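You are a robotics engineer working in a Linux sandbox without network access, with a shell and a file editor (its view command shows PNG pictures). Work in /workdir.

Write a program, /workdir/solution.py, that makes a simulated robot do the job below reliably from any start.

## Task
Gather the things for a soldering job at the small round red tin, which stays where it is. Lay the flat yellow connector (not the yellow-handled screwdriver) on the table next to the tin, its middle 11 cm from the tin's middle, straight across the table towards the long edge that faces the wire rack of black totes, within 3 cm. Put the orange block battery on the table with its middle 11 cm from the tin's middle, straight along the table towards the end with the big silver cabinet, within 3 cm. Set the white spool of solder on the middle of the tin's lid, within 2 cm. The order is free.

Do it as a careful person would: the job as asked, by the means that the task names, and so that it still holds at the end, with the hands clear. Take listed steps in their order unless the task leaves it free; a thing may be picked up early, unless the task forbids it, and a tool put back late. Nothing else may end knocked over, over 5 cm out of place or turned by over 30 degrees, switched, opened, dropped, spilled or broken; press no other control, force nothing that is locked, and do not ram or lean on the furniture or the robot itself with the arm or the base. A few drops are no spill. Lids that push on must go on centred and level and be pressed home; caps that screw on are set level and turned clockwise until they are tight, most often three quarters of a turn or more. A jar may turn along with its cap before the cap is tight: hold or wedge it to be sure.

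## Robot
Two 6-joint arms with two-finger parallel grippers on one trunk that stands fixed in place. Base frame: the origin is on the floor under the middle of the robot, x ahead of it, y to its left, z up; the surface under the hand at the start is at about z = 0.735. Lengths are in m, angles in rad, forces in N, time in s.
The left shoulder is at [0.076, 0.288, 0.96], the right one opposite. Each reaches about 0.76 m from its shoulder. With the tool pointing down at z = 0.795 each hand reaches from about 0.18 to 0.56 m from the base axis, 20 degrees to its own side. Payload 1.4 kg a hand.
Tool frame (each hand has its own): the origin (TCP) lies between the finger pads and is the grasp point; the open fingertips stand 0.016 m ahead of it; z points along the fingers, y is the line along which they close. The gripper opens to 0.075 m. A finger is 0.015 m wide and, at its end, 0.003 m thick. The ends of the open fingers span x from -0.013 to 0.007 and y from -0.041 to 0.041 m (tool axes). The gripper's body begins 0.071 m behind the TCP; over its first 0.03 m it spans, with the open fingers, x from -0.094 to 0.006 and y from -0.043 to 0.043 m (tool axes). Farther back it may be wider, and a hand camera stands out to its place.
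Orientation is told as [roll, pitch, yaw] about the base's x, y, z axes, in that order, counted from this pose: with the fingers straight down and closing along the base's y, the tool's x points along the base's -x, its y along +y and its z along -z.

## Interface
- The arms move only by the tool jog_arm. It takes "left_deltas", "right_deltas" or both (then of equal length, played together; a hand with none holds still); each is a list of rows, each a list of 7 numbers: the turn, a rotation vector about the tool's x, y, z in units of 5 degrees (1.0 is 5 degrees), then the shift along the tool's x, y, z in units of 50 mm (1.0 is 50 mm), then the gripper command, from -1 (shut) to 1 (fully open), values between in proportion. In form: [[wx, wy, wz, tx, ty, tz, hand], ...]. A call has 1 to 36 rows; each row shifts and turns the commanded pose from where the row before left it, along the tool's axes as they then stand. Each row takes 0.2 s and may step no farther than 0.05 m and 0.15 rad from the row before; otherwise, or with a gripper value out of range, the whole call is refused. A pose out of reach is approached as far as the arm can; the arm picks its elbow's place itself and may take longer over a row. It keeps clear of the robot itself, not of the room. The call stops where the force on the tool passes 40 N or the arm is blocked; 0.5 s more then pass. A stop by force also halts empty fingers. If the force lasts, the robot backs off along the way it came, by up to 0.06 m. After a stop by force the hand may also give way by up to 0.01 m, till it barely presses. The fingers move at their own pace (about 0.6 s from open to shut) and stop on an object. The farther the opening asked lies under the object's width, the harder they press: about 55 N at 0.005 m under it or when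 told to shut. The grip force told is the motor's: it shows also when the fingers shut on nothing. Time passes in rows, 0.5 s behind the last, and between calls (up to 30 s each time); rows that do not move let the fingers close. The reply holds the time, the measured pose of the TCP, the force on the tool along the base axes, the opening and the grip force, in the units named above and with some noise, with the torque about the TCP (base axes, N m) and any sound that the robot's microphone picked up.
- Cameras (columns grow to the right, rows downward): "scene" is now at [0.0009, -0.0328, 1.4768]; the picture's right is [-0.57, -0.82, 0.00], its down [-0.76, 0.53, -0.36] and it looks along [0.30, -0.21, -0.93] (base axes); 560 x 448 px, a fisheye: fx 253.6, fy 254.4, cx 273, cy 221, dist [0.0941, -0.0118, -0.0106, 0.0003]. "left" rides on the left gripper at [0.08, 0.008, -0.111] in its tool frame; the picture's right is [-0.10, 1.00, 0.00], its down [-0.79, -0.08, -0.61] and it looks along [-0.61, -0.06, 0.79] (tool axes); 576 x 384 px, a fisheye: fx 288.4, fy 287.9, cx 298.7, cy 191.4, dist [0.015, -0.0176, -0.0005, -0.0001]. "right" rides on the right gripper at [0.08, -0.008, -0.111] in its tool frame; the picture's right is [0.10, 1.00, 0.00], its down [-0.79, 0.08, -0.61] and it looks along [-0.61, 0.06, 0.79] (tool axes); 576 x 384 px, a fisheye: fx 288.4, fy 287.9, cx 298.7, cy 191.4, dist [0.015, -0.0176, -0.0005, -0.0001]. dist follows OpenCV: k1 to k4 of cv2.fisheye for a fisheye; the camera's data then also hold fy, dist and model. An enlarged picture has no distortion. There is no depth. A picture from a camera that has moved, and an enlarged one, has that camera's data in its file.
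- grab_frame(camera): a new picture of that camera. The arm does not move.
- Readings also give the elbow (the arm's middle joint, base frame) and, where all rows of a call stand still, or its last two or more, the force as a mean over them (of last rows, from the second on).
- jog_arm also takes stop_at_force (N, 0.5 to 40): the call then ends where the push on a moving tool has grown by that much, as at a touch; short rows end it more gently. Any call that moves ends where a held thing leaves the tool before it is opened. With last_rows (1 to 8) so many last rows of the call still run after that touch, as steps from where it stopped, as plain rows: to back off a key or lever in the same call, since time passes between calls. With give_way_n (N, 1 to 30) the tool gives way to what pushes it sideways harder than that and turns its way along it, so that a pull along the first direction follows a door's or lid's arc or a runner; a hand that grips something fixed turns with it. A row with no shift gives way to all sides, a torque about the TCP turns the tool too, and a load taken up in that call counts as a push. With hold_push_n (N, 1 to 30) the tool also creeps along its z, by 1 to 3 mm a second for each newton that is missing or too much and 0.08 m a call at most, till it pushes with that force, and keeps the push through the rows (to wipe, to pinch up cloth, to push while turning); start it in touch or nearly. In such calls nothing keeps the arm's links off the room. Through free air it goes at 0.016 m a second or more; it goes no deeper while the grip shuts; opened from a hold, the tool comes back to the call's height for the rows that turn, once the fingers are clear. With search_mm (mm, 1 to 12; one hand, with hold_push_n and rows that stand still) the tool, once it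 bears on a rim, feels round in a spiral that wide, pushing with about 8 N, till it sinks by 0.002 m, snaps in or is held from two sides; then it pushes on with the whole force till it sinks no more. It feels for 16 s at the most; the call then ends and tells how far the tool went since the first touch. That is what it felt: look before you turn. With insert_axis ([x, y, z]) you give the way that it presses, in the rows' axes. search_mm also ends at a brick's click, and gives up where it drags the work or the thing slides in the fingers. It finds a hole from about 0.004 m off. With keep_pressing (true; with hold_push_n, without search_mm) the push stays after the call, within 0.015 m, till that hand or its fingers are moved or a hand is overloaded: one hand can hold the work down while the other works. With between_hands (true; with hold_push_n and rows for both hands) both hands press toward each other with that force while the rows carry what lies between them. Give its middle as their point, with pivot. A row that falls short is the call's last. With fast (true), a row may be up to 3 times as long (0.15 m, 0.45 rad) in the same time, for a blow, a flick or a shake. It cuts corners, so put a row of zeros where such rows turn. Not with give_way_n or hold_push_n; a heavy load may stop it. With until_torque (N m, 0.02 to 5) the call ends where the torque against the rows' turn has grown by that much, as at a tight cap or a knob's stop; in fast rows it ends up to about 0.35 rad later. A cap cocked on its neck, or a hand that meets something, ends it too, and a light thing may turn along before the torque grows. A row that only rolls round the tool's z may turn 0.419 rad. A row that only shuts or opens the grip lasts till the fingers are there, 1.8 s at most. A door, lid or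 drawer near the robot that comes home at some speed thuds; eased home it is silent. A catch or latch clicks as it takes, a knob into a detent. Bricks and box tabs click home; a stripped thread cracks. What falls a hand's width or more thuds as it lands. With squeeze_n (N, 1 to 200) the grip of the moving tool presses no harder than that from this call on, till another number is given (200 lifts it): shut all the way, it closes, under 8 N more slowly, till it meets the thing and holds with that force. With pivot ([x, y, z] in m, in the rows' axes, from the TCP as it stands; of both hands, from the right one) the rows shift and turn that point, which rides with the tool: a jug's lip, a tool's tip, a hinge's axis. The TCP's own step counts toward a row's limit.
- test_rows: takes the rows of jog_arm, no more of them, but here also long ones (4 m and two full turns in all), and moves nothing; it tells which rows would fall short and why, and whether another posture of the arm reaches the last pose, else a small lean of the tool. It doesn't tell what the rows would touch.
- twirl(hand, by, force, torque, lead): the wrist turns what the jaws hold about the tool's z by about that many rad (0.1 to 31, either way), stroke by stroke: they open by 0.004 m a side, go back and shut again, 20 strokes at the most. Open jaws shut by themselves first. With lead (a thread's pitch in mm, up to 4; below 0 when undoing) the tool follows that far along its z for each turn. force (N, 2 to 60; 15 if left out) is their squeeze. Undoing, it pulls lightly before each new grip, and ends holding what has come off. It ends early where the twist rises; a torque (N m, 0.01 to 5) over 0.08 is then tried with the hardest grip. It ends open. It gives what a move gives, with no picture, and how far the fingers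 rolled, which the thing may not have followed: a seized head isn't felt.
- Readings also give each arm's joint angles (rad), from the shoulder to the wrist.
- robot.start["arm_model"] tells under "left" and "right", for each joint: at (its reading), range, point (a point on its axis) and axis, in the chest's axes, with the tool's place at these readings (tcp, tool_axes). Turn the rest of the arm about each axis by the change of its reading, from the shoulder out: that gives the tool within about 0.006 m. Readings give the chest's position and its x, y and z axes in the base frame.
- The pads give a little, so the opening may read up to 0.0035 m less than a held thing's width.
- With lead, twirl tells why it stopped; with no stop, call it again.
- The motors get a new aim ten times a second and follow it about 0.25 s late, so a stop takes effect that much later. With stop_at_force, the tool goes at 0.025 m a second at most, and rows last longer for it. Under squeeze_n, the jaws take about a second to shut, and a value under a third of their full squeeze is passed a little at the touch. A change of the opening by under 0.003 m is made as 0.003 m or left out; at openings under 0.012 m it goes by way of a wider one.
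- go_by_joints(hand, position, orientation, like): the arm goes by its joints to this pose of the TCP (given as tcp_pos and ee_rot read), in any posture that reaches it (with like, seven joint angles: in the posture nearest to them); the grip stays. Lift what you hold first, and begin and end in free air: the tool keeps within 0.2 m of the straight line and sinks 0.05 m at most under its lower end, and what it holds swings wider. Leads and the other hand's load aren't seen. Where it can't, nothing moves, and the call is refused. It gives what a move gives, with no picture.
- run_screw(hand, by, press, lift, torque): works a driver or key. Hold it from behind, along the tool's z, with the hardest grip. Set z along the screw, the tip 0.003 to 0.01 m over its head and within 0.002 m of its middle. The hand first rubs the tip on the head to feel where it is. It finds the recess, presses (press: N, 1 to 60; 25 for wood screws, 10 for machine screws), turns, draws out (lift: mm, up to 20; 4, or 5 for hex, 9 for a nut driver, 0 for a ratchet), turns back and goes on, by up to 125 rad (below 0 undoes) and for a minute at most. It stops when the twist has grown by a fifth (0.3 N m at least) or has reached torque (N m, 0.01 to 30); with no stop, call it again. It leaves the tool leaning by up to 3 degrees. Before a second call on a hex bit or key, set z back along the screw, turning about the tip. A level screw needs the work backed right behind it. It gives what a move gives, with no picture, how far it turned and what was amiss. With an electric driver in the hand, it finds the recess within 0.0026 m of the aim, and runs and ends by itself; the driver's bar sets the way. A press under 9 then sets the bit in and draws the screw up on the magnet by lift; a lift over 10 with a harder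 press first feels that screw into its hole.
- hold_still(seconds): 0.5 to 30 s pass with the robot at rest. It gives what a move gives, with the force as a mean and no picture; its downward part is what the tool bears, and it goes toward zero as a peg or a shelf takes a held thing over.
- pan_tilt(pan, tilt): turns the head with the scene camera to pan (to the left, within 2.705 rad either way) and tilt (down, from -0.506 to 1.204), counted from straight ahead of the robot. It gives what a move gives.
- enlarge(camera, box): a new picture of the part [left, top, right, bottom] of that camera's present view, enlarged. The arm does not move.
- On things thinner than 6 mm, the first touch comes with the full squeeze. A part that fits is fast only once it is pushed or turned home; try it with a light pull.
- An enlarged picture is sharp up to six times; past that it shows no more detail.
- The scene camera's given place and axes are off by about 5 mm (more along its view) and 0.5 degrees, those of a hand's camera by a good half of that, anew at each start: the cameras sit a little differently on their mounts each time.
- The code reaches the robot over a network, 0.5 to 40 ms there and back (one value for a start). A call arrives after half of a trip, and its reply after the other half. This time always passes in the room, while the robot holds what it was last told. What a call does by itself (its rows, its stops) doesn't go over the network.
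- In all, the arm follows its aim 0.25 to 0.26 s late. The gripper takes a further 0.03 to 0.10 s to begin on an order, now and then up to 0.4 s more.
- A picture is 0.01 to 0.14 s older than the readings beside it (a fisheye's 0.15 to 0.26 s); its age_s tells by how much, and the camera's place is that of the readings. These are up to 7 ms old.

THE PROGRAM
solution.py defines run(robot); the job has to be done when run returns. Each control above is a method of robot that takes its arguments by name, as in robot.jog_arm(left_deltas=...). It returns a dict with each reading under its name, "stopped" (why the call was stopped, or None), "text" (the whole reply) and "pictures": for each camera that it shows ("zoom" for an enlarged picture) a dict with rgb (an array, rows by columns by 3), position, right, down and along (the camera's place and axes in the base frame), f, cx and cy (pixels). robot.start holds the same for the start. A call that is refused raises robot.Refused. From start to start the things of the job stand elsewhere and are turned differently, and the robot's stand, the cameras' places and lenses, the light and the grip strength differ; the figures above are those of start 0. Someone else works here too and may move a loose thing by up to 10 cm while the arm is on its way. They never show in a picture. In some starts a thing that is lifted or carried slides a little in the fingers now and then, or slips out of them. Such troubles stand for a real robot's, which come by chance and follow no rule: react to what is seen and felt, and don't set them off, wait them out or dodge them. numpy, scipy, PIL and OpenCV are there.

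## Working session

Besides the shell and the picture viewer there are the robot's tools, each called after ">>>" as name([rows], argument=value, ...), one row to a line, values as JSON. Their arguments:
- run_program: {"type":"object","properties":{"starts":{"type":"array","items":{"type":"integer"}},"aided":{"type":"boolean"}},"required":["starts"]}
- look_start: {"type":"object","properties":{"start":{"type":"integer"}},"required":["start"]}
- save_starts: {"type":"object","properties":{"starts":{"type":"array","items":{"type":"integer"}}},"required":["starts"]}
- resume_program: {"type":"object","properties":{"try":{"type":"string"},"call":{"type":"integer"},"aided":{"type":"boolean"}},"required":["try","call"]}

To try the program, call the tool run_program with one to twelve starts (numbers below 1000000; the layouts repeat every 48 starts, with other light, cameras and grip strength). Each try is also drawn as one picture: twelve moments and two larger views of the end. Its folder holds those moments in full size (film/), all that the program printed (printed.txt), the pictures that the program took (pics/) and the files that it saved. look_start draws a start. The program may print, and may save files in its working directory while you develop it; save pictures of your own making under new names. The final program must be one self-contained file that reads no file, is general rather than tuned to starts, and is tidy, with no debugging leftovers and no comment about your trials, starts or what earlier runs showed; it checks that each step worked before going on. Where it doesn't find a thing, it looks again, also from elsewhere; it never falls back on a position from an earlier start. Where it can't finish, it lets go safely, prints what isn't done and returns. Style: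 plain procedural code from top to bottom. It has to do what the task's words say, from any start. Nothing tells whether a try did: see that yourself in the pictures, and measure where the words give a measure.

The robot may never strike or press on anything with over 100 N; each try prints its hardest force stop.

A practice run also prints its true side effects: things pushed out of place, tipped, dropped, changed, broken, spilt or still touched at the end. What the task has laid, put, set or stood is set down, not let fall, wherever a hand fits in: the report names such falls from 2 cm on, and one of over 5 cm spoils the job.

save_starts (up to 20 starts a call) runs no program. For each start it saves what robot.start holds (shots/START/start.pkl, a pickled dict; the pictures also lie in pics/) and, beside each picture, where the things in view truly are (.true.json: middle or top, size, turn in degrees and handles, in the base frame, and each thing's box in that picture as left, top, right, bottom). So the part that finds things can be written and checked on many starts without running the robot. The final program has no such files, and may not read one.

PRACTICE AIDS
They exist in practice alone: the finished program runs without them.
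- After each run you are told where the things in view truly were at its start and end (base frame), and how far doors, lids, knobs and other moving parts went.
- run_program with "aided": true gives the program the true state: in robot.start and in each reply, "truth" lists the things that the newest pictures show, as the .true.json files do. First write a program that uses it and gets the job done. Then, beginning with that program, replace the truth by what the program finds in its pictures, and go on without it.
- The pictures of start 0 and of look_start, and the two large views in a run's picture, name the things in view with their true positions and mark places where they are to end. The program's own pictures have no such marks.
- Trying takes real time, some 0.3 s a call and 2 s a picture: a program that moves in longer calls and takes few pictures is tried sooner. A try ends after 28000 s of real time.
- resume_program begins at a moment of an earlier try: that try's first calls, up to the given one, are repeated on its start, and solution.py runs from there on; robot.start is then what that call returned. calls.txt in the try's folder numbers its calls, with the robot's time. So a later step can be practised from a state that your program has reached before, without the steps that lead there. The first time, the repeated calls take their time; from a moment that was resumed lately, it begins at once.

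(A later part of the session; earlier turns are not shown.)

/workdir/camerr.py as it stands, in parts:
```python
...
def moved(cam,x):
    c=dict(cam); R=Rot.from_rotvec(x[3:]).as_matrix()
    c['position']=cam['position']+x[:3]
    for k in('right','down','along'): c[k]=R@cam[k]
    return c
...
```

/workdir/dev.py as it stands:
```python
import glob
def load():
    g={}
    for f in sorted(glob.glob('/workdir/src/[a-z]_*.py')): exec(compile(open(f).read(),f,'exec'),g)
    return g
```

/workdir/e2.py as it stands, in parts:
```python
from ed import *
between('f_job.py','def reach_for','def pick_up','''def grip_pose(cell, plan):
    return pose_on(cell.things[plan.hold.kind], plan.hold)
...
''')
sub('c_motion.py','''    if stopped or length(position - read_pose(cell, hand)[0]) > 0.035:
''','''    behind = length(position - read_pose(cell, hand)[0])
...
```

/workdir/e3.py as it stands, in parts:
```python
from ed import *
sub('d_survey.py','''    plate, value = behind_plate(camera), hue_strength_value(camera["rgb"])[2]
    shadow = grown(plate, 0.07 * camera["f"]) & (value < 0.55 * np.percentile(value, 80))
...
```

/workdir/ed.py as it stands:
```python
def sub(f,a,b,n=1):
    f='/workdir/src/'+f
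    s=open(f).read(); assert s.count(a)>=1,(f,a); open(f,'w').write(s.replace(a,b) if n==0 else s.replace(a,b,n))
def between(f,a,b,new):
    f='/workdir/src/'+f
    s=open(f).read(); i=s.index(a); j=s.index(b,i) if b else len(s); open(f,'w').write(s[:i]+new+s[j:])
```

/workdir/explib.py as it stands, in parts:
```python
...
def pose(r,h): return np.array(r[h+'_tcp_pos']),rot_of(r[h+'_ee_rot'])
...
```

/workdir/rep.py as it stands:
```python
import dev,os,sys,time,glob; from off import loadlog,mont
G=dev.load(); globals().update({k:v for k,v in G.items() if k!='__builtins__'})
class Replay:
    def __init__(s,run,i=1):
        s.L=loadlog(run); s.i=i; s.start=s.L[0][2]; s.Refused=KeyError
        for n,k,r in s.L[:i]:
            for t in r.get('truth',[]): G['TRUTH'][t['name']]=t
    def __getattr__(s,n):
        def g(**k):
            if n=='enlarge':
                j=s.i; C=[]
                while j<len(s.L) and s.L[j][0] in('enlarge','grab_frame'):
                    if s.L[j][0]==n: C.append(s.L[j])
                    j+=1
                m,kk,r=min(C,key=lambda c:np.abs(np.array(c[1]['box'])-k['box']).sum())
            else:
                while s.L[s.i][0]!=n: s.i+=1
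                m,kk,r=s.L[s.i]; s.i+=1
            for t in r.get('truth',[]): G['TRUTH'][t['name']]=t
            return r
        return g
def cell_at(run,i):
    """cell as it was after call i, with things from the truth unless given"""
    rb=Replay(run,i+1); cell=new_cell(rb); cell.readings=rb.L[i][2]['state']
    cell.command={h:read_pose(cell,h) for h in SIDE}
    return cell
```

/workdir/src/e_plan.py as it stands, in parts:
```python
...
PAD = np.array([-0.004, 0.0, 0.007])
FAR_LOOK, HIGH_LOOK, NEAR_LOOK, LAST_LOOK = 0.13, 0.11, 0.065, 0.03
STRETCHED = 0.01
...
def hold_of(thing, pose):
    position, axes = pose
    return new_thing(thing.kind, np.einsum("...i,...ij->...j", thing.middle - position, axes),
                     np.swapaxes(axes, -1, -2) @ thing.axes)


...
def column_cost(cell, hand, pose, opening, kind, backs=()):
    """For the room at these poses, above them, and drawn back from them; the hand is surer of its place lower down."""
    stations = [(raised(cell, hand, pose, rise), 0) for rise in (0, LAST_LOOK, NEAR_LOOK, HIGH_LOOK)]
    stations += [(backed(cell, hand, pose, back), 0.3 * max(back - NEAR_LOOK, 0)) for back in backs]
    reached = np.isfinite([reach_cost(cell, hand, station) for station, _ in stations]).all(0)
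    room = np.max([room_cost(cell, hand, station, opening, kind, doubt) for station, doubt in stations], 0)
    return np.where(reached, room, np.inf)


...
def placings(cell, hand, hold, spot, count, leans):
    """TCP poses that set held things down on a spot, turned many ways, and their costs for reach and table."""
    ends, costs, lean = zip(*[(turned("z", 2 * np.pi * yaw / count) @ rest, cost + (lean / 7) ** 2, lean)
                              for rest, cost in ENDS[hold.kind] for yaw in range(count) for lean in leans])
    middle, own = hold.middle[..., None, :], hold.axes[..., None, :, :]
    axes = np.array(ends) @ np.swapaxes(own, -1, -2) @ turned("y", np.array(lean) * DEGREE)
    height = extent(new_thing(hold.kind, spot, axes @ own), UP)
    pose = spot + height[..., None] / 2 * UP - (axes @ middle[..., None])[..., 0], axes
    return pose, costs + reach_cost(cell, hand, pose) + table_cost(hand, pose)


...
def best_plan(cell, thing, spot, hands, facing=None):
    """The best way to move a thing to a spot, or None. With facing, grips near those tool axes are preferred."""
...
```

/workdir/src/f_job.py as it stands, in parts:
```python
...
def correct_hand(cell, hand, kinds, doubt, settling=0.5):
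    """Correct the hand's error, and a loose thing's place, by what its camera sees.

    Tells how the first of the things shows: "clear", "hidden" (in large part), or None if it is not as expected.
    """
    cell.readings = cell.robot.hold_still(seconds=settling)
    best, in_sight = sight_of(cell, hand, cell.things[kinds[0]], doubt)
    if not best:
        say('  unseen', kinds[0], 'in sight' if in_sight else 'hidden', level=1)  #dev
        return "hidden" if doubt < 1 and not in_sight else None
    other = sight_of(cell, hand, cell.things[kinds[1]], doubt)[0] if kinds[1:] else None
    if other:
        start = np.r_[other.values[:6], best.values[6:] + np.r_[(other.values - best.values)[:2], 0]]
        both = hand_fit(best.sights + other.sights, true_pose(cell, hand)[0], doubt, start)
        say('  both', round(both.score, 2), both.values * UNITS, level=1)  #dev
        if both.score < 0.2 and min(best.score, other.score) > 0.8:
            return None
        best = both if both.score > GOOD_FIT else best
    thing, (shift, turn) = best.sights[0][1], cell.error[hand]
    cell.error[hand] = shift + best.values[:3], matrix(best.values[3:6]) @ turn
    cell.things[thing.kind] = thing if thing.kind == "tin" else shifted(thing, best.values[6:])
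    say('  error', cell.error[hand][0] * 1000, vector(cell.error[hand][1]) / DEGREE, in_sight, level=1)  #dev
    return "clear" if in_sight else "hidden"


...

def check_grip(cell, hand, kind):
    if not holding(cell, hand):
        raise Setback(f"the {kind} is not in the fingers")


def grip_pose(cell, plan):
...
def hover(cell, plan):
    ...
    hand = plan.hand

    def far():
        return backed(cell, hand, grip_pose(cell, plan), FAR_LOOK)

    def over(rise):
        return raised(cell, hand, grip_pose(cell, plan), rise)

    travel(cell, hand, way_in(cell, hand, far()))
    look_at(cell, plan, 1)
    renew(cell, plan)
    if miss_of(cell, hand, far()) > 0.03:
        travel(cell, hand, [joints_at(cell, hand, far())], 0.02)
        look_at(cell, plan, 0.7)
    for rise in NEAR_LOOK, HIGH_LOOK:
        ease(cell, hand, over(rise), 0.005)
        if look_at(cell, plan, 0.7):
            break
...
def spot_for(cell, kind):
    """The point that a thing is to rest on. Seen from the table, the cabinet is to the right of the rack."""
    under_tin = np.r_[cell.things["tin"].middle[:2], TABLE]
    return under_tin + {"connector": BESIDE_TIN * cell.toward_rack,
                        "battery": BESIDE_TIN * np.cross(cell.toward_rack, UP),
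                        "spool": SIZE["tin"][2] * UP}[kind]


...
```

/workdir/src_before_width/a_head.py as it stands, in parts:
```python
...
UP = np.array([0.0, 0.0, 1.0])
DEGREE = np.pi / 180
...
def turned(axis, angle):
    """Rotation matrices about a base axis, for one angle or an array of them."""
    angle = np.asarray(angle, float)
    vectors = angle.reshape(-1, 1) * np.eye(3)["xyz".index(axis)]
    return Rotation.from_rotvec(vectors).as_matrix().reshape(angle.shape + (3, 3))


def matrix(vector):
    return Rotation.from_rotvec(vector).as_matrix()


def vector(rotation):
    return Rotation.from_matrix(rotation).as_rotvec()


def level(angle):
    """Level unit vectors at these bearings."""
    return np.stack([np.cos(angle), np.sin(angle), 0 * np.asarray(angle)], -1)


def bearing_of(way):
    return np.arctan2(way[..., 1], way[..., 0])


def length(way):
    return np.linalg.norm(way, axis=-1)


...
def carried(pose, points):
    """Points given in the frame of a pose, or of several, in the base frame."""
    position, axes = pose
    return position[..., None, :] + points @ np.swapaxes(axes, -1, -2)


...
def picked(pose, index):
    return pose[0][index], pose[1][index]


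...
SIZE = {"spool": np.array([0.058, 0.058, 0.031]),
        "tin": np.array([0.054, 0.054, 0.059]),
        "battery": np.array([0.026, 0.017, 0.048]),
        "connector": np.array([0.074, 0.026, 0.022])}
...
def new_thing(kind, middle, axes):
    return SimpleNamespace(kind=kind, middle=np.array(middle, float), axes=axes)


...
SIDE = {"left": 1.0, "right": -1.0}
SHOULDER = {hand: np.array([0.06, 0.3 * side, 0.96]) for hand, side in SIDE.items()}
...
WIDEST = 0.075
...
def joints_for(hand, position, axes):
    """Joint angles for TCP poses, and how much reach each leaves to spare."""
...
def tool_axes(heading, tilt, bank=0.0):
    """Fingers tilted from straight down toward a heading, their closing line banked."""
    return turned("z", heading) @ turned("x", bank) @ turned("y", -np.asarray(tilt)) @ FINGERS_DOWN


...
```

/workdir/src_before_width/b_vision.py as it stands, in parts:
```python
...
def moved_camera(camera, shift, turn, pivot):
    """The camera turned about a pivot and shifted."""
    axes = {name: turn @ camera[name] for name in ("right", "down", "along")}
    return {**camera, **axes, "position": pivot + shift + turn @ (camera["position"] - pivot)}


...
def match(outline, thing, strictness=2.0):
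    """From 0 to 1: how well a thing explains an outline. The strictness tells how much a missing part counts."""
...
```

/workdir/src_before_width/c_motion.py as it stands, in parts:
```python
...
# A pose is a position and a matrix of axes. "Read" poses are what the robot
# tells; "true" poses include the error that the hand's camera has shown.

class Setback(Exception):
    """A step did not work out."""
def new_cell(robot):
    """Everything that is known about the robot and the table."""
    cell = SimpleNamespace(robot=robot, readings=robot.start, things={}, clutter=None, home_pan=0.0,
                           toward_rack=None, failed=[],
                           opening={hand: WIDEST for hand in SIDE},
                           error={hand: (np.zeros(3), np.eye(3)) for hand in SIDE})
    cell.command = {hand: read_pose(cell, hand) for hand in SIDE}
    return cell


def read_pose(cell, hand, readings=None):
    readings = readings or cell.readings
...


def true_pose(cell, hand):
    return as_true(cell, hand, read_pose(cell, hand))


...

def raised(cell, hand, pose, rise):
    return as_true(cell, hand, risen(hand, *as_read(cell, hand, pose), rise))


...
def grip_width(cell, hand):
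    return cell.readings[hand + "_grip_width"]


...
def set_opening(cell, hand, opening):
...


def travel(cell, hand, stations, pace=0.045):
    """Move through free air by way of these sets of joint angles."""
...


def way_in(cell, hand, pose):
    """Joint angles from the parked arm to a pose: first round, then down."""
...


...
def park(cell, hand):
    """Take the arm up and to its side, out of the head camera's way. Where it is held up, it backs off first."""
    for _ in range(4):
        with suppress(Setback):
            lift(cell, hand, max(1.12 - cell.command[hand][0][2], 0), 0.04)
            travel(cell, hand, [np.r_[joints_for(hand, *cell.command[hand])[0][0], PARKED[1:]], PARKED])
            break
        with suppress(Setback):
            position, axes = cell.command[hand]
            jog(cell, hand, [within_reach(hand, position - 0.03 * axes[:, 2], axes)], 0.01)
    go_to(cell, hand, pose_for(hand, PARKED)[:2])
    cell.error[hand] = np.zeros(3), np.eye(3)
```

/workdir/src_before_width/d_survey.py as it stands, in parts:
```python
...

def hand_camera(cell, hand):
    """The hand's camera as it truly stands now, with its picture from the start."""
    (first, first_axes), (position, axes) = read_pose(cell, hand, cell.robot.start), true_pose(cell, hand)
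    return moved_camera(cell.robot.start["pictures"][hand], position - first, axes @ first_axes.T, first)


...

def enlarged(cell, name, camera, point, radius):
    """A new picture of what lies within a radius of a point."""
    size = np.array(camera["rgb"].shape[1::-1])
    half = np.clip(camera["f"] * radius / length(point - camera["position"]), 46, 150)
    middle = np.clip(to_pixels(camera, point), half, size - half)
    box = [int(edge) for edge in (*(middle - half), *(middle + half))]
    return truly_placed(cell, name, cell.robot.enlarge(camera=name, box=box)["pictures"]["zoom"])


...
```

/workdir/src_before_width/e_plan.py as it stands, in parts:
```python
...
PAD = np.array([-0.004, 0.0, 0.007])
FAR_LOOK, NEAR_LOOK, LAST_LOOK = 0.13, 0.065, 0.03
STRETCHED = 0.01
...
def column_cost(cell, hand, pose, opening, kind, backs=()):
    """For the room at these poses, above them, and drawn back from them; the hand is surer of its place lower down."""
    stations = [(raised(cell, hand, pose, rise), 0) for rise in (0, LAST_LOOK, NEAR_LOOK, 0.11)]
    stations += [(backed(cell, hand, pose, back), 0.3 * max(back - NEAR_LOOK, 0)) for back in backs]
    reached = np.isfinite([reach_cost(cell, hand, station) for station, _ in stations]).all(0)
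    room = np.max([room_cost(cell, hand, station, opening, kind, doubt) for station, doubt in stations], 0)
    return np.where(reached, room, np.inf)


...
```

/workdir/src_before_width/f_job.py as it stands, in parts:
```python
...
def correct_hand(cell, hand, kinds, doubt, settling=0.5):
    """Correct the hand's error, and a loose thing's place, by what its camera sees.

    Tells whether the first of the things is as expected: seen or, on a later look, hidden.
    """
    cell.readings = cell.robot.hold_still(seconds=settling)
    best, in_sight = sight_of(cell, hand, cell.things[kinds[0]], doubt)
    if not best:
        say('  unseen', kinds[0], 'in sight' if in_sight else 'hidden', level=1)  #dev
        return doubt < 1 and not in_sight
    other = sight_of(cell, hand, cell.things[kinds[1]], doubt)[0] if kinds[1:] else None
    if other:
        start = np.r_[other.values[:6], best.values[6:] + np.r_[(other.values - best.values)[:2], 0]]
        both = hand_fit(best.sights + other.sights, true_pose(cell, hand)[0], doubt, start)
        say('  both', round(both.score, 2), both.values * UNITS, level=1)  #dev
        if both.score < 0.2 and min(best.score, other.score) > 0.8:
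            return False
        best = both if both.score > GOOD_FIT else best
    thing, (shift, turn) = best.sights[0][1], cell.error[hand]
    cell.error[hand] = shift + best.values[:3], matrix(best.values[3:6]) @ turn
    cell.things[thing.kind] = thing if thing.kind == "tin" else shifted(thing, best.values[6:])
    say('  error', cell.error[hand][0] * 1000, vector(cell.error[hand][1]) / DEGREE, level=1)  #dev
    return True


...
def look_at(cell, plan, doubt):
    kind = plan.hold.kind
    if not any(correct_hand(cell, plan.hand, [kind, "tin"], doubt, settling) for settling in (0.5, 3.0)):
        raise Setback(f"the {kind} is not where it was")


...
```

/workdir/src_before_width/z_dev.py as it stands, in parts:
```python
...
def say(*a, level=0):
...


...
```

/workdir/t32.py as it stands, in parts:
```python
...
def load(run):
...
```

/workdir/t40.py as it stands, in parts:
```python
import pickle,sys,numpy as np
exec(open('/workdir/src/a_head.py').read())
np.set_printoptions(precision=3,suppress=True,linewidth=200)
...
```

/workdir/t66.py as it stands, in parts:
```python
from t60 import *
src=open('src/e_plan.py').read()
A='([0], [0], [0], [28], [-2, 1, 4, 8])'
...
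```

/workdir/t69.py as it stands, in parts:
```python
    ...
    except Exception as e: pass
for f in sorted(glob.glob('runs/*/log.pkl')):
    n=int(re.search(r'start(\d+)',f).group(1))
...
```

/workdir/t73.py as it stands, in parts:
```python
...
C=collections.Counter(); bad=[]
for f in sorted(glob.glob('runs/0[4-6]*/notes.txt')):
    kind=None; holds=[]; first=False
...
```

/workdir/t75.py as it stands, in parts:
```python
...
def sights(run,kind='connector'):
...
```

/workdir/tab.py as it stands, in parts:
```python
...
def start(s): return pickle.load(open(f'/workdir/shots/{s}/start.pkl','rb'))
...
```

View /workdir/pics/a.jpg

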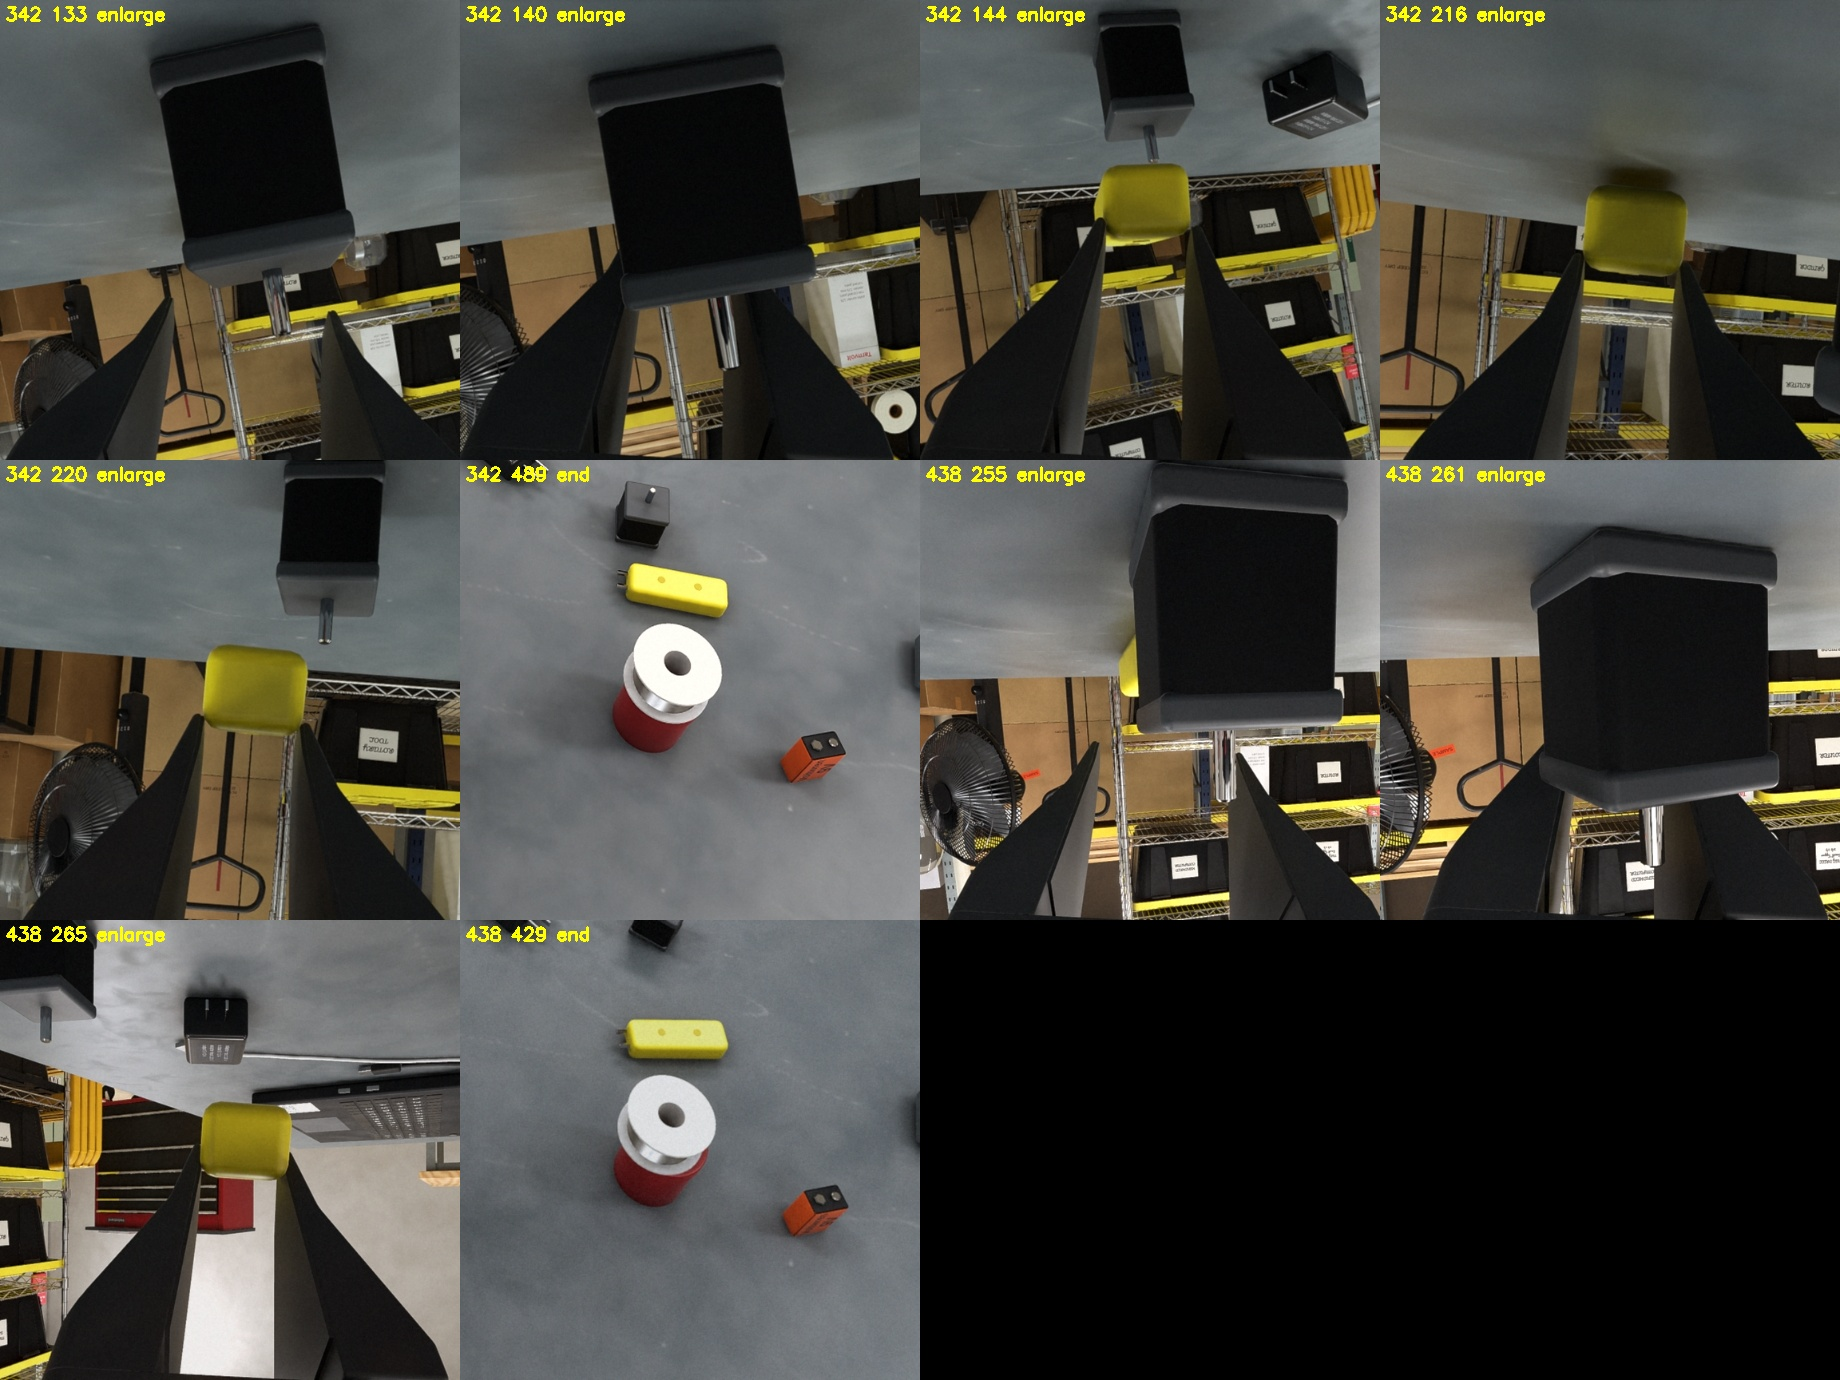

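```bash
cd /workdir && cat > t76.py <<'E'
from rep import *
import re,pickle,os
def nums(s): return np.array([float(x) for x in re.findall(r'-?\d+\.?\d*',s)])
rows=[]
for f in sorted(glob.glob('runs/0[4-6]*/notes.txt')):
    d=os.path.dirname(f)
    if int(d.split('/')[1][:3])<44 or not os.path.exists(d+'/log.pkl'): continue
    L=pickle.load(open(d+'/log.pkl','rb')); seq=[]; hand=None; last=None; sc=0; gripped=False
    for l in open(f):
        m=re.match(r'\[(\d+)\] +(.*)',l)
        if not m: continue
        i,t=int(m[1]),m[2]
        if t.startswith('find') or t.startswith('off'): seq=[]; gripped=False
        if t.startswith('grip'): gripped=True
        if t.startswith('saw') and 'array' in t and not t.startswith('saw tin'):
            s=float(re.search(r'\((-?[\d.]+)',t)[1]); v=nums(t.split('array')[1]); 
            if not last or last[0]!=i or s>last[1]: last=(i,s,v,t.split()[1])
        if t.startswith('both') and last and float(t.split()[1])>0.45: last=(i,float(t.split()[1]),nums(t[t.index('['):]),last[3])
        if t.startswith('error') and not gripped and last:
            e=nums(t)[:6]
            j=max(j for j in range(i) if L[j][0]=='enlarge'); hand=L[j][1]['camera']
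            j=max(j for j in range(i) if L[j][0]=='hold_still')
            p=read_pose(None,hand,L[j][2])
            seq.append((p,e,last))
            if len(seq)>1: rows.append((d,hand,seq[-2],seq[-1],len(seq)))
pickle.dump(rows,open('pairs.pkl','wb')); print(len(rows))
E
python t76.py && cat > t77.py <<'E'
from rep import *
import pickle
rows=pickle.load(open('pairs.pkl','rb'))
X=[];Y=[];K=[]
for d,hand,(p0,e0,l0),(p1,e1,l1),k in rows:
    dp=p1[0]-p0[0]
    if length(dp)<0.05 or min(l0[1],l1[1])<0.75: continue
    th=np.radians((e0[3:]+e1[3:])/2); dA=p1[1]-p0[1]
    y=e1[:3]-e0[:3]-np.r_[l1[2][6:8],0]
    X.append(1000*np.stack([np.cross(th,dA[:,2]),np.cross(th,dA[:,0]),np.cross(th,dp),dp/100,dA[:,2]/100],1)); Y.append(y); K.append(length(dA[:,2]))
X=np.array(X);Y=np.array(Y);K=np.array(K)
for name,sel in (('all',K>=0),('tilted',K>0.22)):
  x,y=X[sel].reshape(-1,5),Y[sel].ravel()
  print(name,sel.sum(),'rms',Y[sel].std(0),np.sqrt((y**2).mean()))
  for cols in ([0],[2],[0,1],[0,2],[0,1,2],[0,1,2,3,4]):
    c=np.linalg.lstsq(x[:,cols],y,rcond=None)[0]; print(cols,np.round(c,3).tolist(),np.sqrt(((y-x[:,cols]@c)**2).mean()))
E
python t77.py
```

```text
910
all 396 rms [3.8 2.2 2.9] 3.1004018420991146
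[0] [0.242] 2.2609346141359308
[2] [0.142] 3.0716838278439473
[0, 1] [0.242, -0.001] 2.260928334270435
[0, 2] [0.241, 0.01] 2.2607443470975146
[0, 1, 2] [0.241, -0.004, 0.018] 2.2605458890217864
[0, 1, 2, 3, 4] [0.239, 0.025, -0.008, -1.201, -0.597] 2.0358055622674422
tilted 142 rms [5.3 2.9 4.5] 4.7081863577541965
[0] [0.263] 3.0693145421488492
[2] [0.134] 4.6775723393294495
[0, 1] [0.262, -0.01] 3.066191562189612
[0, 2] [0.267, -0.07] 3.0570753091066583
[0, 1, 2] [0.27, 0.009, -0.094] 3.055848002596856
[0, 1, 2, 3, 4] [0.261, 0.043, -0.11, -1.73, -0.623] 2.5883012468471582
```

```bash
cd /workdir && cat > t78.py <<'E'
from rep import *
import pickle
rows=pickle.load(open('pairs.pkl','rb'))
X=[];Y=[];T=[]
for a,b in zip(rows,rows[1:]+[None]):
    d,hand,_,(p,e,l),k=a
    if b and b[4]>k: continue
    if l[1]<0.75: continue
    th=np.radians(e[3:]); out=level(bearing_of(p[0]-SHOULDER[hand])); F=np.stack([out,np.cross(UP,out),UP],1)
    X.append(F.T@(1000*np.stack([np.cross(th,p[1][:,2]),np.cross(th,p[1][:,0]),np.cross(th,p[0]-SHOULDER[hand])],1))); Y.append(e[:3]@F); T.append(e[3:]@F)
X=np.array(X);Y=np.array(Y);T=np.array(T)
print(len(Y),'mean',Y.mean(0),T.mean(0),'std',Y.std(0),T.std(0))
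x,y=(X-X.mean(0)).reshape(-1,3),(Y-Y.mean(0)).ravel()
for cols in ([0],[2],[0,1],[0,2],[0,1,2]):
    c=np.linalg.lstsq(x[:,cols],y,rcond=None)[0]; print(cols,np.round(c,3).tolist(),(y-x[:,cols]@c).reshape(-1,3).std(0))
print(np.round(np.corrcoef(np.c_[Y,T].T),2).tolist())
E
python t78.py
```

```text
406 mean [-0.9  2.5 -0.5] [ 0.1 -1.  -0. ] std [7.9 8.6 8.6] [1.7 3.4 1.6]
[0] [0.095] [8.6 8.1 6. ]
[2] [0.182] [8.  8.5 5.9]
[0, 1] [0.098, -0.048] [8.  8.2 5.9]
[0, 2] [0.051, 0.123] [8.3 8.2 5.3]
[0, 1, 2] [0.065, -0.021, 0.088] [8.1 8.2 5.5]
[[1.0, 0.01, -0.2, -0.14, -0.06, 0.02], [0.01, 1.0, 0.11, 0.24, -0.31, 0.07], [-0.2, 0.11, 1.0, 0.15, -0.52, 0.07], [-0.14, 0.24, 0.15, 1.0, 0.08, 0.02], [-0.06, -0.31, -0.52, 0.08, 1.0, -0.0], [0.02, 0.07, 0.07, 0.02, -0.0, 1.0]]
```

```bash
cd /workdir && sed -e 's/if t.startswith(.error.) and not gripped and last:/if t.startswith("saw tin") and "array" in t and gripped: last=(i,float(re.search(r"\\((-?[\\d.]+)",t)[1]),nums(t.split("array")[1]),"tin")\n        if t.startswith("error") and last:/' -e "s/pairs.pkl/pairs2.pkl/" t76.py > t79.py && python t79.py && cat > t80.py <<'E'
from rep import *
import pickle
rows=pickle.load(open('pairs2.pkl','rb'))
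X=[];Y=[];X2=[];Y2=[]
for d,hand,(p0,e0,l0),(p1,e1,l1),k in rows:
    if l1[3]!='tin' or min(l0[1],l1[1])<0.7: continue
    dp=p1[0]-p0[0]; th=np.radians(e0[3:]); dA=p1[1]-p0[1]
    db=-SIDE[hand]*(joints_for(hand,*p1)[0][0]-joints_for(hand,*p0)[0][0])
    dth=turned('z',db)@th-th
    X.append(1000*np.stack([np.cross(th,dA[:,2]),np.cross(th,dA[:,0]),np.cross(th,dp),np.cross(dth,p1[1][:,2]),(turned('z',db)@e0[:3]-e0[:3])/1000],1)); Y.append(e1[:3]-e0[:3])
    X2.append(np.degrees(np.stack([dth,p1[1]@p0[1].T@th-th],1))); Y2.append(e1[3:]-e0[3:])
X=np.array(X);Y=np.array(Y)
x,y=X.reshape(-1,5),Y.ravel()
print(len(Y),'rms',Y.std(0),np.sqrt((y**2).mean()), 'with .24',np.sqrt(((y-.24*x[:,0])**2).mean()))
for cols in ([0],[2],[0,1],[0,2],[0,1,2],[0,1,2,3,4]):
    c=np.linalg.lstsq(x[:,cols],y,rcond=None)[0]; print(cols,np.round(c,3).tolist(),np.sqrt(((y-x[:,cols]@c)**2).mean()))
x,y=np.array(X2).reshape(-1,2),np.array(Y2).ravel(); c=np.linalg.lstsq(x,y,rcond=None)[0]; print(c.tolist(),y.std(),(y-x@c).std())
E
python t80.py
```

```text
1144
223 rms [4.1 4.5 2.3] 3.8462724369436994 with .24 4.0237590214416095
[0] [0.062] 3.821068186719741
[2] [0.009] 3.8458159944179586
[0, 1] [0.096, 0.065] 3.795901928937542
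[0, 2] [0.068, -0.017] 3.819551042168408
[0, 1, 2] [0.106, 0.067, -0.023] 3.7930883469657974
[0, 1, 2, 3, 4] [0.135, 0.077, 0.006, 0.168, 0.064] 2.9225886855791483
[0.7099124386283269, 0.1937067333788059] 0.9295526789185041 0.6842190232117904
```

```bash
cd /workdir && cat > t81.py <<'E'
from rep import *
import pickle
rows=pickle.load(open('pairs2.pkl','rb'))
R={}
for d,hand,(p0,e0,l0),(p1,e1,l1),k in rows:
    if min(l0[1],l1[1])<0.7 or length(p1[0]-p0[0])<.05: continue
    grp=('carry' if l1[3]=='tin' else 'pick')+(' big' if length(p1[1][:,2]-p0[1][:,2])>.22 else '')
    th=np.radians(e0[3:]); db=-SIDE[hand]*(joints_for(hand,*p1)[0][0]-joints_for(hand,*p0)[0][0]); Z=turned('z',db)
    y=e1[:3]-np.r_[l1[2][6:8],0]*(l1[3]!='tin'); z0,z1=p0[1][:,2]*1000,p1[1][:,2]*1000
    P={'now':e0[:3]}
    for L in (.12,.17,.24):
        w=e0[:3]-np.cross(th,L*z0)
        P[f'lever{L}']=w+np.cross(th,L*z1); P[f'hyb{L}']=w+np.cross(Z@th,L*z1); P[f'arm{L}']=Z@w+np.cross(Z@th,L*z1)
    for n,p in P.items(): R.setdefault(grp,{}).setdefault(n,[]).append(length(y-p))
for g,v in R.items(): print(g,len(v['now']),' '.join(f'{n} {np.sqrt(np.mean(np.square(x))):.1f}/{np.percentile(x,95):.0f}' for n,x in v.items()))
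E
python t81.py
```

```text
pick 256 now 2.8/5 lever0.12 2.7/5 hyb0.12 2.6/5 arm0.12 2.7/5 lever0.17 2.7/5 hyb0.17 2.7/5 arm0.17 2.7/5 lever0.24 2.8/5 hyb0.24 2.8/5 arm0.24 2.8/5
carry 155 now 6.6/14 lever0.12 6.7/14 hyb0.12 4.9/8 arm0.12 7.9/16 lever0.17 6.7/14 hyb0.17 4.8/8 arm0.17 7.9/16 lever0.24 6.7/14 hyb0.24 5.2/9 arm0.24 8.1/16
pick big 149 now 8.1/15 lever0.12 6.3/11 hyb0.12 6.3/11 arm0.12 6.3/11 lever0.17 5.8/10 hyb0.17 5.7/10 arm0.17 5.8/10 lever0.24 5.3/9 hyb0.24 5.3/9 arm0.24 5.3/9
carry big 66 now 6.8/12 lever0.12 6.7/11 hyb0.12 6.1/11 arm0.12 6.4/11 lever0.17 6.9/11 hyb0.17 6.2/11 arm0.17 6.6/11 lever0.24 7.6/13 hyb0.24 6.6/11 arm0.24 7.0/11
```

```bash
cd /workdir && cat > t82.py <<'E'
from rep import *
import pickle
rows=pickle.load(open('pairs.pkl','rb'))
fin={}
for a,b in zip(rows,rows[1:]+[None]):
    d,hand,_,(p,e,l),k=a
    if b and b[4]>k: continue
    if l[1]<0.75: continue
    fin.setdefault((d,hand),[]).append((p,e,l[3]))
A=[];B=[];T0=[];T1=[]
for (d,hand),v in fin.items():
    for (p0,e0,k0),(p1,e1,k1) in zip(v,v[1:]):
        if k0==k1: continue
        th=np.radians(e0[3:]); db=-SIDE[hand]*(joints_for(hand,*p1)[0][0]-joints_for(hand,*p0)[0][0]); Z=turned('z',db)
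        A.append(e0[:3]-np.cross(th,200*p0[1][:,2])+np.cross(Z@th,200*p1[1][:,2])); B.append(e1[:3]); T0.append(Z@e0[3:]); T1.append(e1[3:])
    if int(d.split('start')[1])%48==6: print(d,hand,[(k,np.round(e).tolist()) for p,e,k in v])
A,B,T0,T1=map(np.array,(A,B,T0,T1))
print(len(A),'shift',np.sqrt((B**2).mean(0)),np.sqrt(((B-A)**2).mean(0)),'turn',np.sqrt((T1**2).mean(0)),np.sqrt(((T1-T0)**2).mean(0)))
E
python t82.py
```

```text
runs/044_start150 right [('battery', [-9.0, 16.0, 2.0, 5.0, -5.0, -2.0]), ('spool', [5.0, 4.0, -4.0, 0.0, -8.0, -2.0])]
runs/046_start150 right [('battery', [-10.0, 16.0, 1.0, 5.0, -5.0, -2.0]), ('connector', [-18.0, 4.0, 22.0, 4.0, -5.0, 0.0]), ('connector', [-22.0, 1.0, 24.0, 4.0, -5.0, 0.0]), ('spool', [6.0, 4.0, -4.0, 0.0, -8.0, -2.0]), ('connector', [-22.0, 0.0, 22.0, 4.0, -5.0, 1.0])]
runs/046_start150 left [('connector', [11.0, -2.0, -11.0, 4.0, 2.0, 1.0])]
runs/049_start198 right [('battery', [-4.0, 26.0, -3.0, 4.0, -5.0, -1.0]), ('spool', [-4.0, 10.0, -22.0, -1.0, -8.0, -1.0])]
runs/049_start198 left [('spool', [7.0, 17.0, -19.0, 4.0, -2.0, -1.0]), ('spool', [10.0, 18.0, -18.0, 4.0, -2.0, -1.0]), ('spool', [10.0, 18.0, -19.0, 4.0, -2.0, -2.0]), ('spool', [10.0, 17.0, -18.0, 4.0, -2.0, -2.0])]
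runs/051_start198 right [('battery', [-5.0, 27.0, -3.0, 4.0, -5.0, -1.0]), ('connector', [-7.0, 9.0, 22.0, 3.0, -6.0, 1.0]), ('connector', [-13.0, 7.0, 22.0, 3.0, -6.0, 1.0]), ('connector', [-6.0, 10.0, 21.0, 3.0, -6.0, 2.0]), ('spool', [3.0, 9.0, -12.0, -0.0, -7.0, -1.0]), ('connector', [-6.0, 9.0, 21.0, 3.0, -6.0, 1.0]), ('connector', [-12.0, 7.0, 23.0, 3.0, -5.0, 1.0]), ('connector', [-11.0, 8.0, 23.0, 3.0, -5.0, 1.0]), ('connector', [-7.0, 10.0, 19.0, 3.0, -6.0, 2.0]), ('connector', [-6.0, 10.0, 18.0, 3.0, -6.0, 1.0]), ('connector', [-6.0, 9.0, 21.0, 3.0, -6.0, 1.0]), ('connector', [-5.0, 10.0, 19.0, 4.0, -6.0, 1.0]), ('connector', [-6.0, 10.0, 21.0, 3.0, -6.0, 2.0]), ('connector', [-5.0, 10.0, 19.0, 4.0, -6.0, 1.0]), ('connector', [-6.0, 9.0, 18.0, 3.0, -6.0, 2.0])]
runs/051_start246 right [('battery', [-1.0, 10.0, 3.0, 5.0, -5.0, -2.0]), ('connector', [-8.0, -1.0, 22.0, 3.0, -5.0, -1.0]), ('connector', [-12.0, 1.0, 18.0, 2.0, -7.0, -0.0]), ('connector', [-12.0, -0.0, 19.0, 3.0, -6.0, 0.0]), ('connector', [-11.0, 2.0, 18.0, 2.0, -7.0, -0.0]), ('spool', [4.0, -1.0, -7.0, 1.0, -8.0, -1.0]), ('connector', [-12.0, 0.0, 18.0, 3.0, -6.0, -0.0]), ('connector', [-12.0, -5.0, 22.0, 3.0, -5.0, -1.0]), ('connector', [-11.0, -6.0, 22.0, 3.0, -5.0, -1.0]), ('connector', [-10.0, -6.0, 21.0, 4.0, -6.0, -1.0]), ('connector', [-11.0, -6.0, 21.0, 4.0, -6.0, -0.0]), ('connector', [-10.0, 2.0, 16.0, 2.0, -7.0, 0.0]), ('connector', [-12.0, -0.0, 15.0, 2.0, -7.0, -0.0]), ('connector', [-11.0, -6.0, 22.0, 3.0, -5.0, -1.0]), ('connector', [-12.0, 1.0, 18.0, 2.0, -7.0, 0.0])]
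runs/055_start198 right [('battery', [-2.0, 27.0, -1.0, 4.0, -5.0, -2.0])]
runs/056_start198 right [('battery', [-5.0, 27.0, -3.0, 4.0, -5.0, -1.0]), ('spool', [2.0, 17.0, -16.0, 2.0, -7.0, -1.0])]
runs/065_start294 right [('battery', [-11.0, 16.0, -3.0, 5.0, -5.0, -1.0]), ('spool', [-5.0, -4.0, -13.0, 0.0, -8.0, -1.0])]
runs/065_start342 right [('battery', [-18.0, 24.0, -1.0, 5.0, -5.0, -2.0]), ('connector', [-31.0, 8.0, 22.0, 3.0, -5.0, 1.0]), ('spool', [-9.0, 8.0, -10.0, 1.0, -8.0, -1.0])]
runs/065_start342 left [('connector', [-0.0, 7.0, -9.0, 4.0, 0.0, -0.0])]
runs/066_start342 right [('battery', [-19.0, 24.0, -1.0, 5.0, -5.0, -2.0]), ('connector', [-35.0, 6.0, 20.0, 4.0, -6.0, 1.0]), ('connector', [-35.0, 6.0, 22.0, 3.0, -5.0, 2.0]), ('connector', [-30.0, 7.0, 22.0, 3.0, -5.0, 2.0]), ('spool', [-11.0, 8.0, -12.0, 1.0, -8.0, -1.0])]
runs/066_start390 right [('battery', [-4.0, 20.0, -0.0, 5.0, -4.0, -1.0]), ('spool', [3.0, 3.0, -10.0, 0.0, -8.0, -1.0])]
runs/066_start390 left [('spool', [18.0, 15.0, -11.0, 4.0, -3.0, -1.0])]
runs/066_start438 right [('battery', [-17.0, 14.0, -2.0, 5.0, -4.0, -3.0]), ('spool', [-19.0, 0.0, -12.0, 1.0, -8.0, -1.0])]
runs/066_start438 left [('connector', [-10.0, 8.0, -6.0, 4.0, 0.0, -1.0])]
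176 shift [8.4 7.8 7.6] [5.8 4.6 3.7] turn [2.  3.1 1.9] [1.4 1.4 1.7]
```

```bash
cd /workdir && cp src_before_width/f_job.py src/f_job.py && python - <<'E'
from ed import *
sub('e_plan.py','FAR_LOOK, HIGH_LOOK, NEAR_LOOK, LAST_LOOK = 0.13, 0.11, 0.065, 0.03','FAR_LOOK, NEAR_LOOK, LAST_LOOK = 0.13, 0.065, 0.03')
sub('e_plan.py','(0, LAST_LOOK, NEAR_LOOK, HIGH_LOOK)]','(0, LAST_LOOK, NEAR_LOOK, 0.11)]')
sub('f_job.py','''    check_grip(cell, hand, kind)
    under_plate =''','''    check_grip(cell, hand, kind)
    if not any(size - 0.008 < grip_width(cell, hand) < size + 0.003 for size in SIZE[kind]):
        set_opening(cell, hand, plan.opening)
        raise Setback(f"the fingers did not shut on the {kind} alone")
    under_plate =''')

sub('c_motion.py','''# tells; "true" poses include the error that the hand's camera has shown.

''','''# tells; "true" poses include the error that the hand's camera has shown. That
# is a shift, and a turn about a pivot in the wrist that goes round with the arm.

NO_ERROR = np.zeros(3), np.eye(3)
PIVOT_TO_TCP = 0.21


''')
sub('c_motion.py','''                           toward_rack=None, failed=[],
                           opening={hand: WIDEST for hand in SIDE},
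                           error={hand: (np.zeros(3), np.eye(3)) for hand in SIDE})
''','''                           toward_rack=None, failed=[], opening=dict.fromkeys(SIDE, WIDEST),
                           error=dict.fromkeys(SIDE, NO_ERROR), usual_error=dict.fromkeys(SIDE, NO_ERROR))
''')
between('c_motion.py','def true_pose(','def raised(','''def pivot_of(pose):
    return pose[0] - PIVOT_TO_TCP * pose[1][..., 2]


def arm_axes(hand, read_pivot):
    return turned("z", bearing_of(read_pivot - SHOULDER[hand]))


def as_true(cell, hand, pose):
    (shift, turn), arm = cell.error[hand], arm_axes(hand, pivot_of(pose))
    axes = arm @ turn @ transposed(arm) @ pose[1]
    return pivot_of(pose) + shift + PIVOT_TO_TCP * axes[..., 2], axes


def as_read(cell, hand, pose):
    shift, turn = cell.error[hand]
    arm = arm_axes(hand, pivot_of(pose) - shift)
    axes = arm @ turn.T @ transposed(arm) @ pose[1]
    return pivot_of(pose) - shift + PIVOT_TO_TCP * axes[..., 2], axes


def error_between(hand, read, true):
    arm = arm_axes(hand, pivot_of(read))
    return pivot_of(true) - pivot_of(read), arm.T @ true[1] @ read[1].T @ arm


def true_pose(cell, hand):
    return as_true(cell, hand, read_pose(cell, hand))


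def joints_at(cell, hand, pose):
    return joints_for(hand, *as_read(cell, hand, pose))[0]


''')
sub('c_motion.py','    cell.error[hand] = np.zeros(3), np.eye(3)','    cell.error[hand] = NO_ERROR')
sub('a_head.py','''def matrix(vector):''','''def transposed(axes):
    return np.swapaxes(axes, -1, -2)


def matrix(vector):''')
sub('a_head.py','points @ np.swapaxes(axes, -1, -2)','points @ transposed(axes)')
sub('e_plan.py','''    return new_thing(thing.kind, np.einsum("...i,...ij->...j", thing.middle - position, axes),
                     np.swapaxes(axes, -1, -2) @ thing.axes)''','''    middle = np.einsum("...i,...ij->...j", thing.middle - position, axes)
    return new_thing(thing.kind, middle, transposed(axes) @ thing.axes)''')
sub('e_plan.py','np.swapaxes(own, -1, -2)','transposed(own)')
between('d_survey.py','def hand_camera(','def enlarged(','''def ridden(camera, pose, other):
    """A hand's camera after the hand has gone from one pose to another."""
    return moved_camera(camera, other[0] - pose[0], other[1] @ pose[1].T, pose[0])


def hand_camera(cell, hand):
    """The hand's camera as it truly stands now, with its picture from the start."""
    return ridden(cell.robot.start["pictures"][hand], read_pose(cell, hand, cell.robot.start), true_pose(cell, hand))


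def truly_placed(cell, name, picture):
    return picture if name == "scene" else ridden(picture, read_pose(cell, name), true_pose(cell, name))


''')
sub('f_job.py','''    thing, (shift, turn) = best.sights[0][1], cell.error[hand]
    cell.error[hand] = shift + best.values[:3], matrix(best.values[3:6]) @ turn
''','''    thing, (position, axes) = best.sights[0][1], true_pose(cell, hand)
    corrected = position + best.values[:3], matrix(best.values[3:6]) @ axes
    cell.error[hand] = error_between(hand, read_pose(cell, hand), corrected)
    if thing.kind == "tin":  # Only the tin is sure not to have been moved.
        cell.usual_error[hand] = cell.error[hand]
''')
sub('f_job.py','''    say('  error', cell.error[hand][0] * 1000, vector(cell.error[hand][1]) / DEGREE, level=1)  #dev''',
'''    say('  error', (corrected[0] - read_pose(cell, hand)[0]) * 1000, vector(corrected[1] @ read_pose(cell, hand)[1].T) / DEGREE, level=1)  #dev''')
sub('f_job.py','''for settling in (0.5, 3.0)):
''','''for settling in (0.5, 3.0)):
        cell.usual_error[plan.hand] = NO_ERROR
''')
sub('f_job.py','''    travel(cell, hand, way_in(cell, hand, far()))
''','''    cell.error[hand] = cell.usual_error[hand]
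    travel(cell, hand, way_in(cell, hand, far()))
''')
E
grep -n "error" src/*.py | grep -v "^src/c_motion\|#dev"; python build.py dev && python - <<'E'
from rep import *
cell=SimpleNamespace(error={'right':(np.array([.02,-.01,.015]),matrix([.05,-.1,.03]))})
p=(np.array([[.6,-.1,.8],[.3,.1,.9]]),tool_axes(np.array([.3,1.]),np.array([.8,.1])))
t=as_true(cell,'right',p); r=as_read(cell,'right',t); print(np.abs(r[0]-p[0]).max(),np.abs(r[1]-p[1]).max())
e=error_between('right',picked(p,0),picked(t,0)); print(e[0]*1000,vector(e[1])*100)
E
python t74.py 065_start342; python - <<'E'
from t32 import *
cell=load('065_start342'); t=time.time(); best_plan(cell,cell.things['connector'],spot_for(cell,'connector'),SIDE); print(time.time()-t)
E
```

```text
src/d_survey.py:208:    except cv2.error:
src/f_job.py:68:    """Correct the hand's error, and a loose thing's place, by what its camera sees.
src/f_job.py:87:    cell.error[hand] = error_between(hand, read_pose(cell, hand), corrected)
src/f_job.py:89:        cell.usual_error[hand] = cell.error[hand]
src/f_job.py:150:        cell.usual_error[plan.hand] = NO_ERROR
src/f_job.py:165:    The hand's error changes as the arm stretches, so a grip that proves to be too far out is planned anew.
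src/f_job.py:175:    cell.error[hand] = cell.usual_error[hand]
1833 lines
1.1102230246251565e-16 4.440892098500626e-16
[ 20. -10.  15.] [  5. -10.   3.]
342 [0, 0, 0] right cost 5.8 (place 0.7) [693.  -50.1 756.5] head -2 tilt 48 bank 14 pad [5.  1.1 8.9] open 56 gaps [13.4 24.3 19.4] spare 12  shut [17.3 11.5  5.9]
342 [-0.012, 0, 0.012] right cost 7.1 (place 0.7) [687.9 -50.8 756. ] head 4 tilt 50 bank 14 pad [0.  0.  8.6] open 54 gaps [10.2 17.2 15.4] spare 9  shut [12.   7.   1.3]
342 [-0.025, 0, 0.015] right cost 11.8 (place 0.9) [683.  -51.1 756.2] head 4 tilt 51 bank 14 pad [-4.6 -1.5  8.9] open 57 gaps [ 5.4 14.  12. ] spare 6  shut [ 8.7  3.5 -2.5]
7.466922283172607
```

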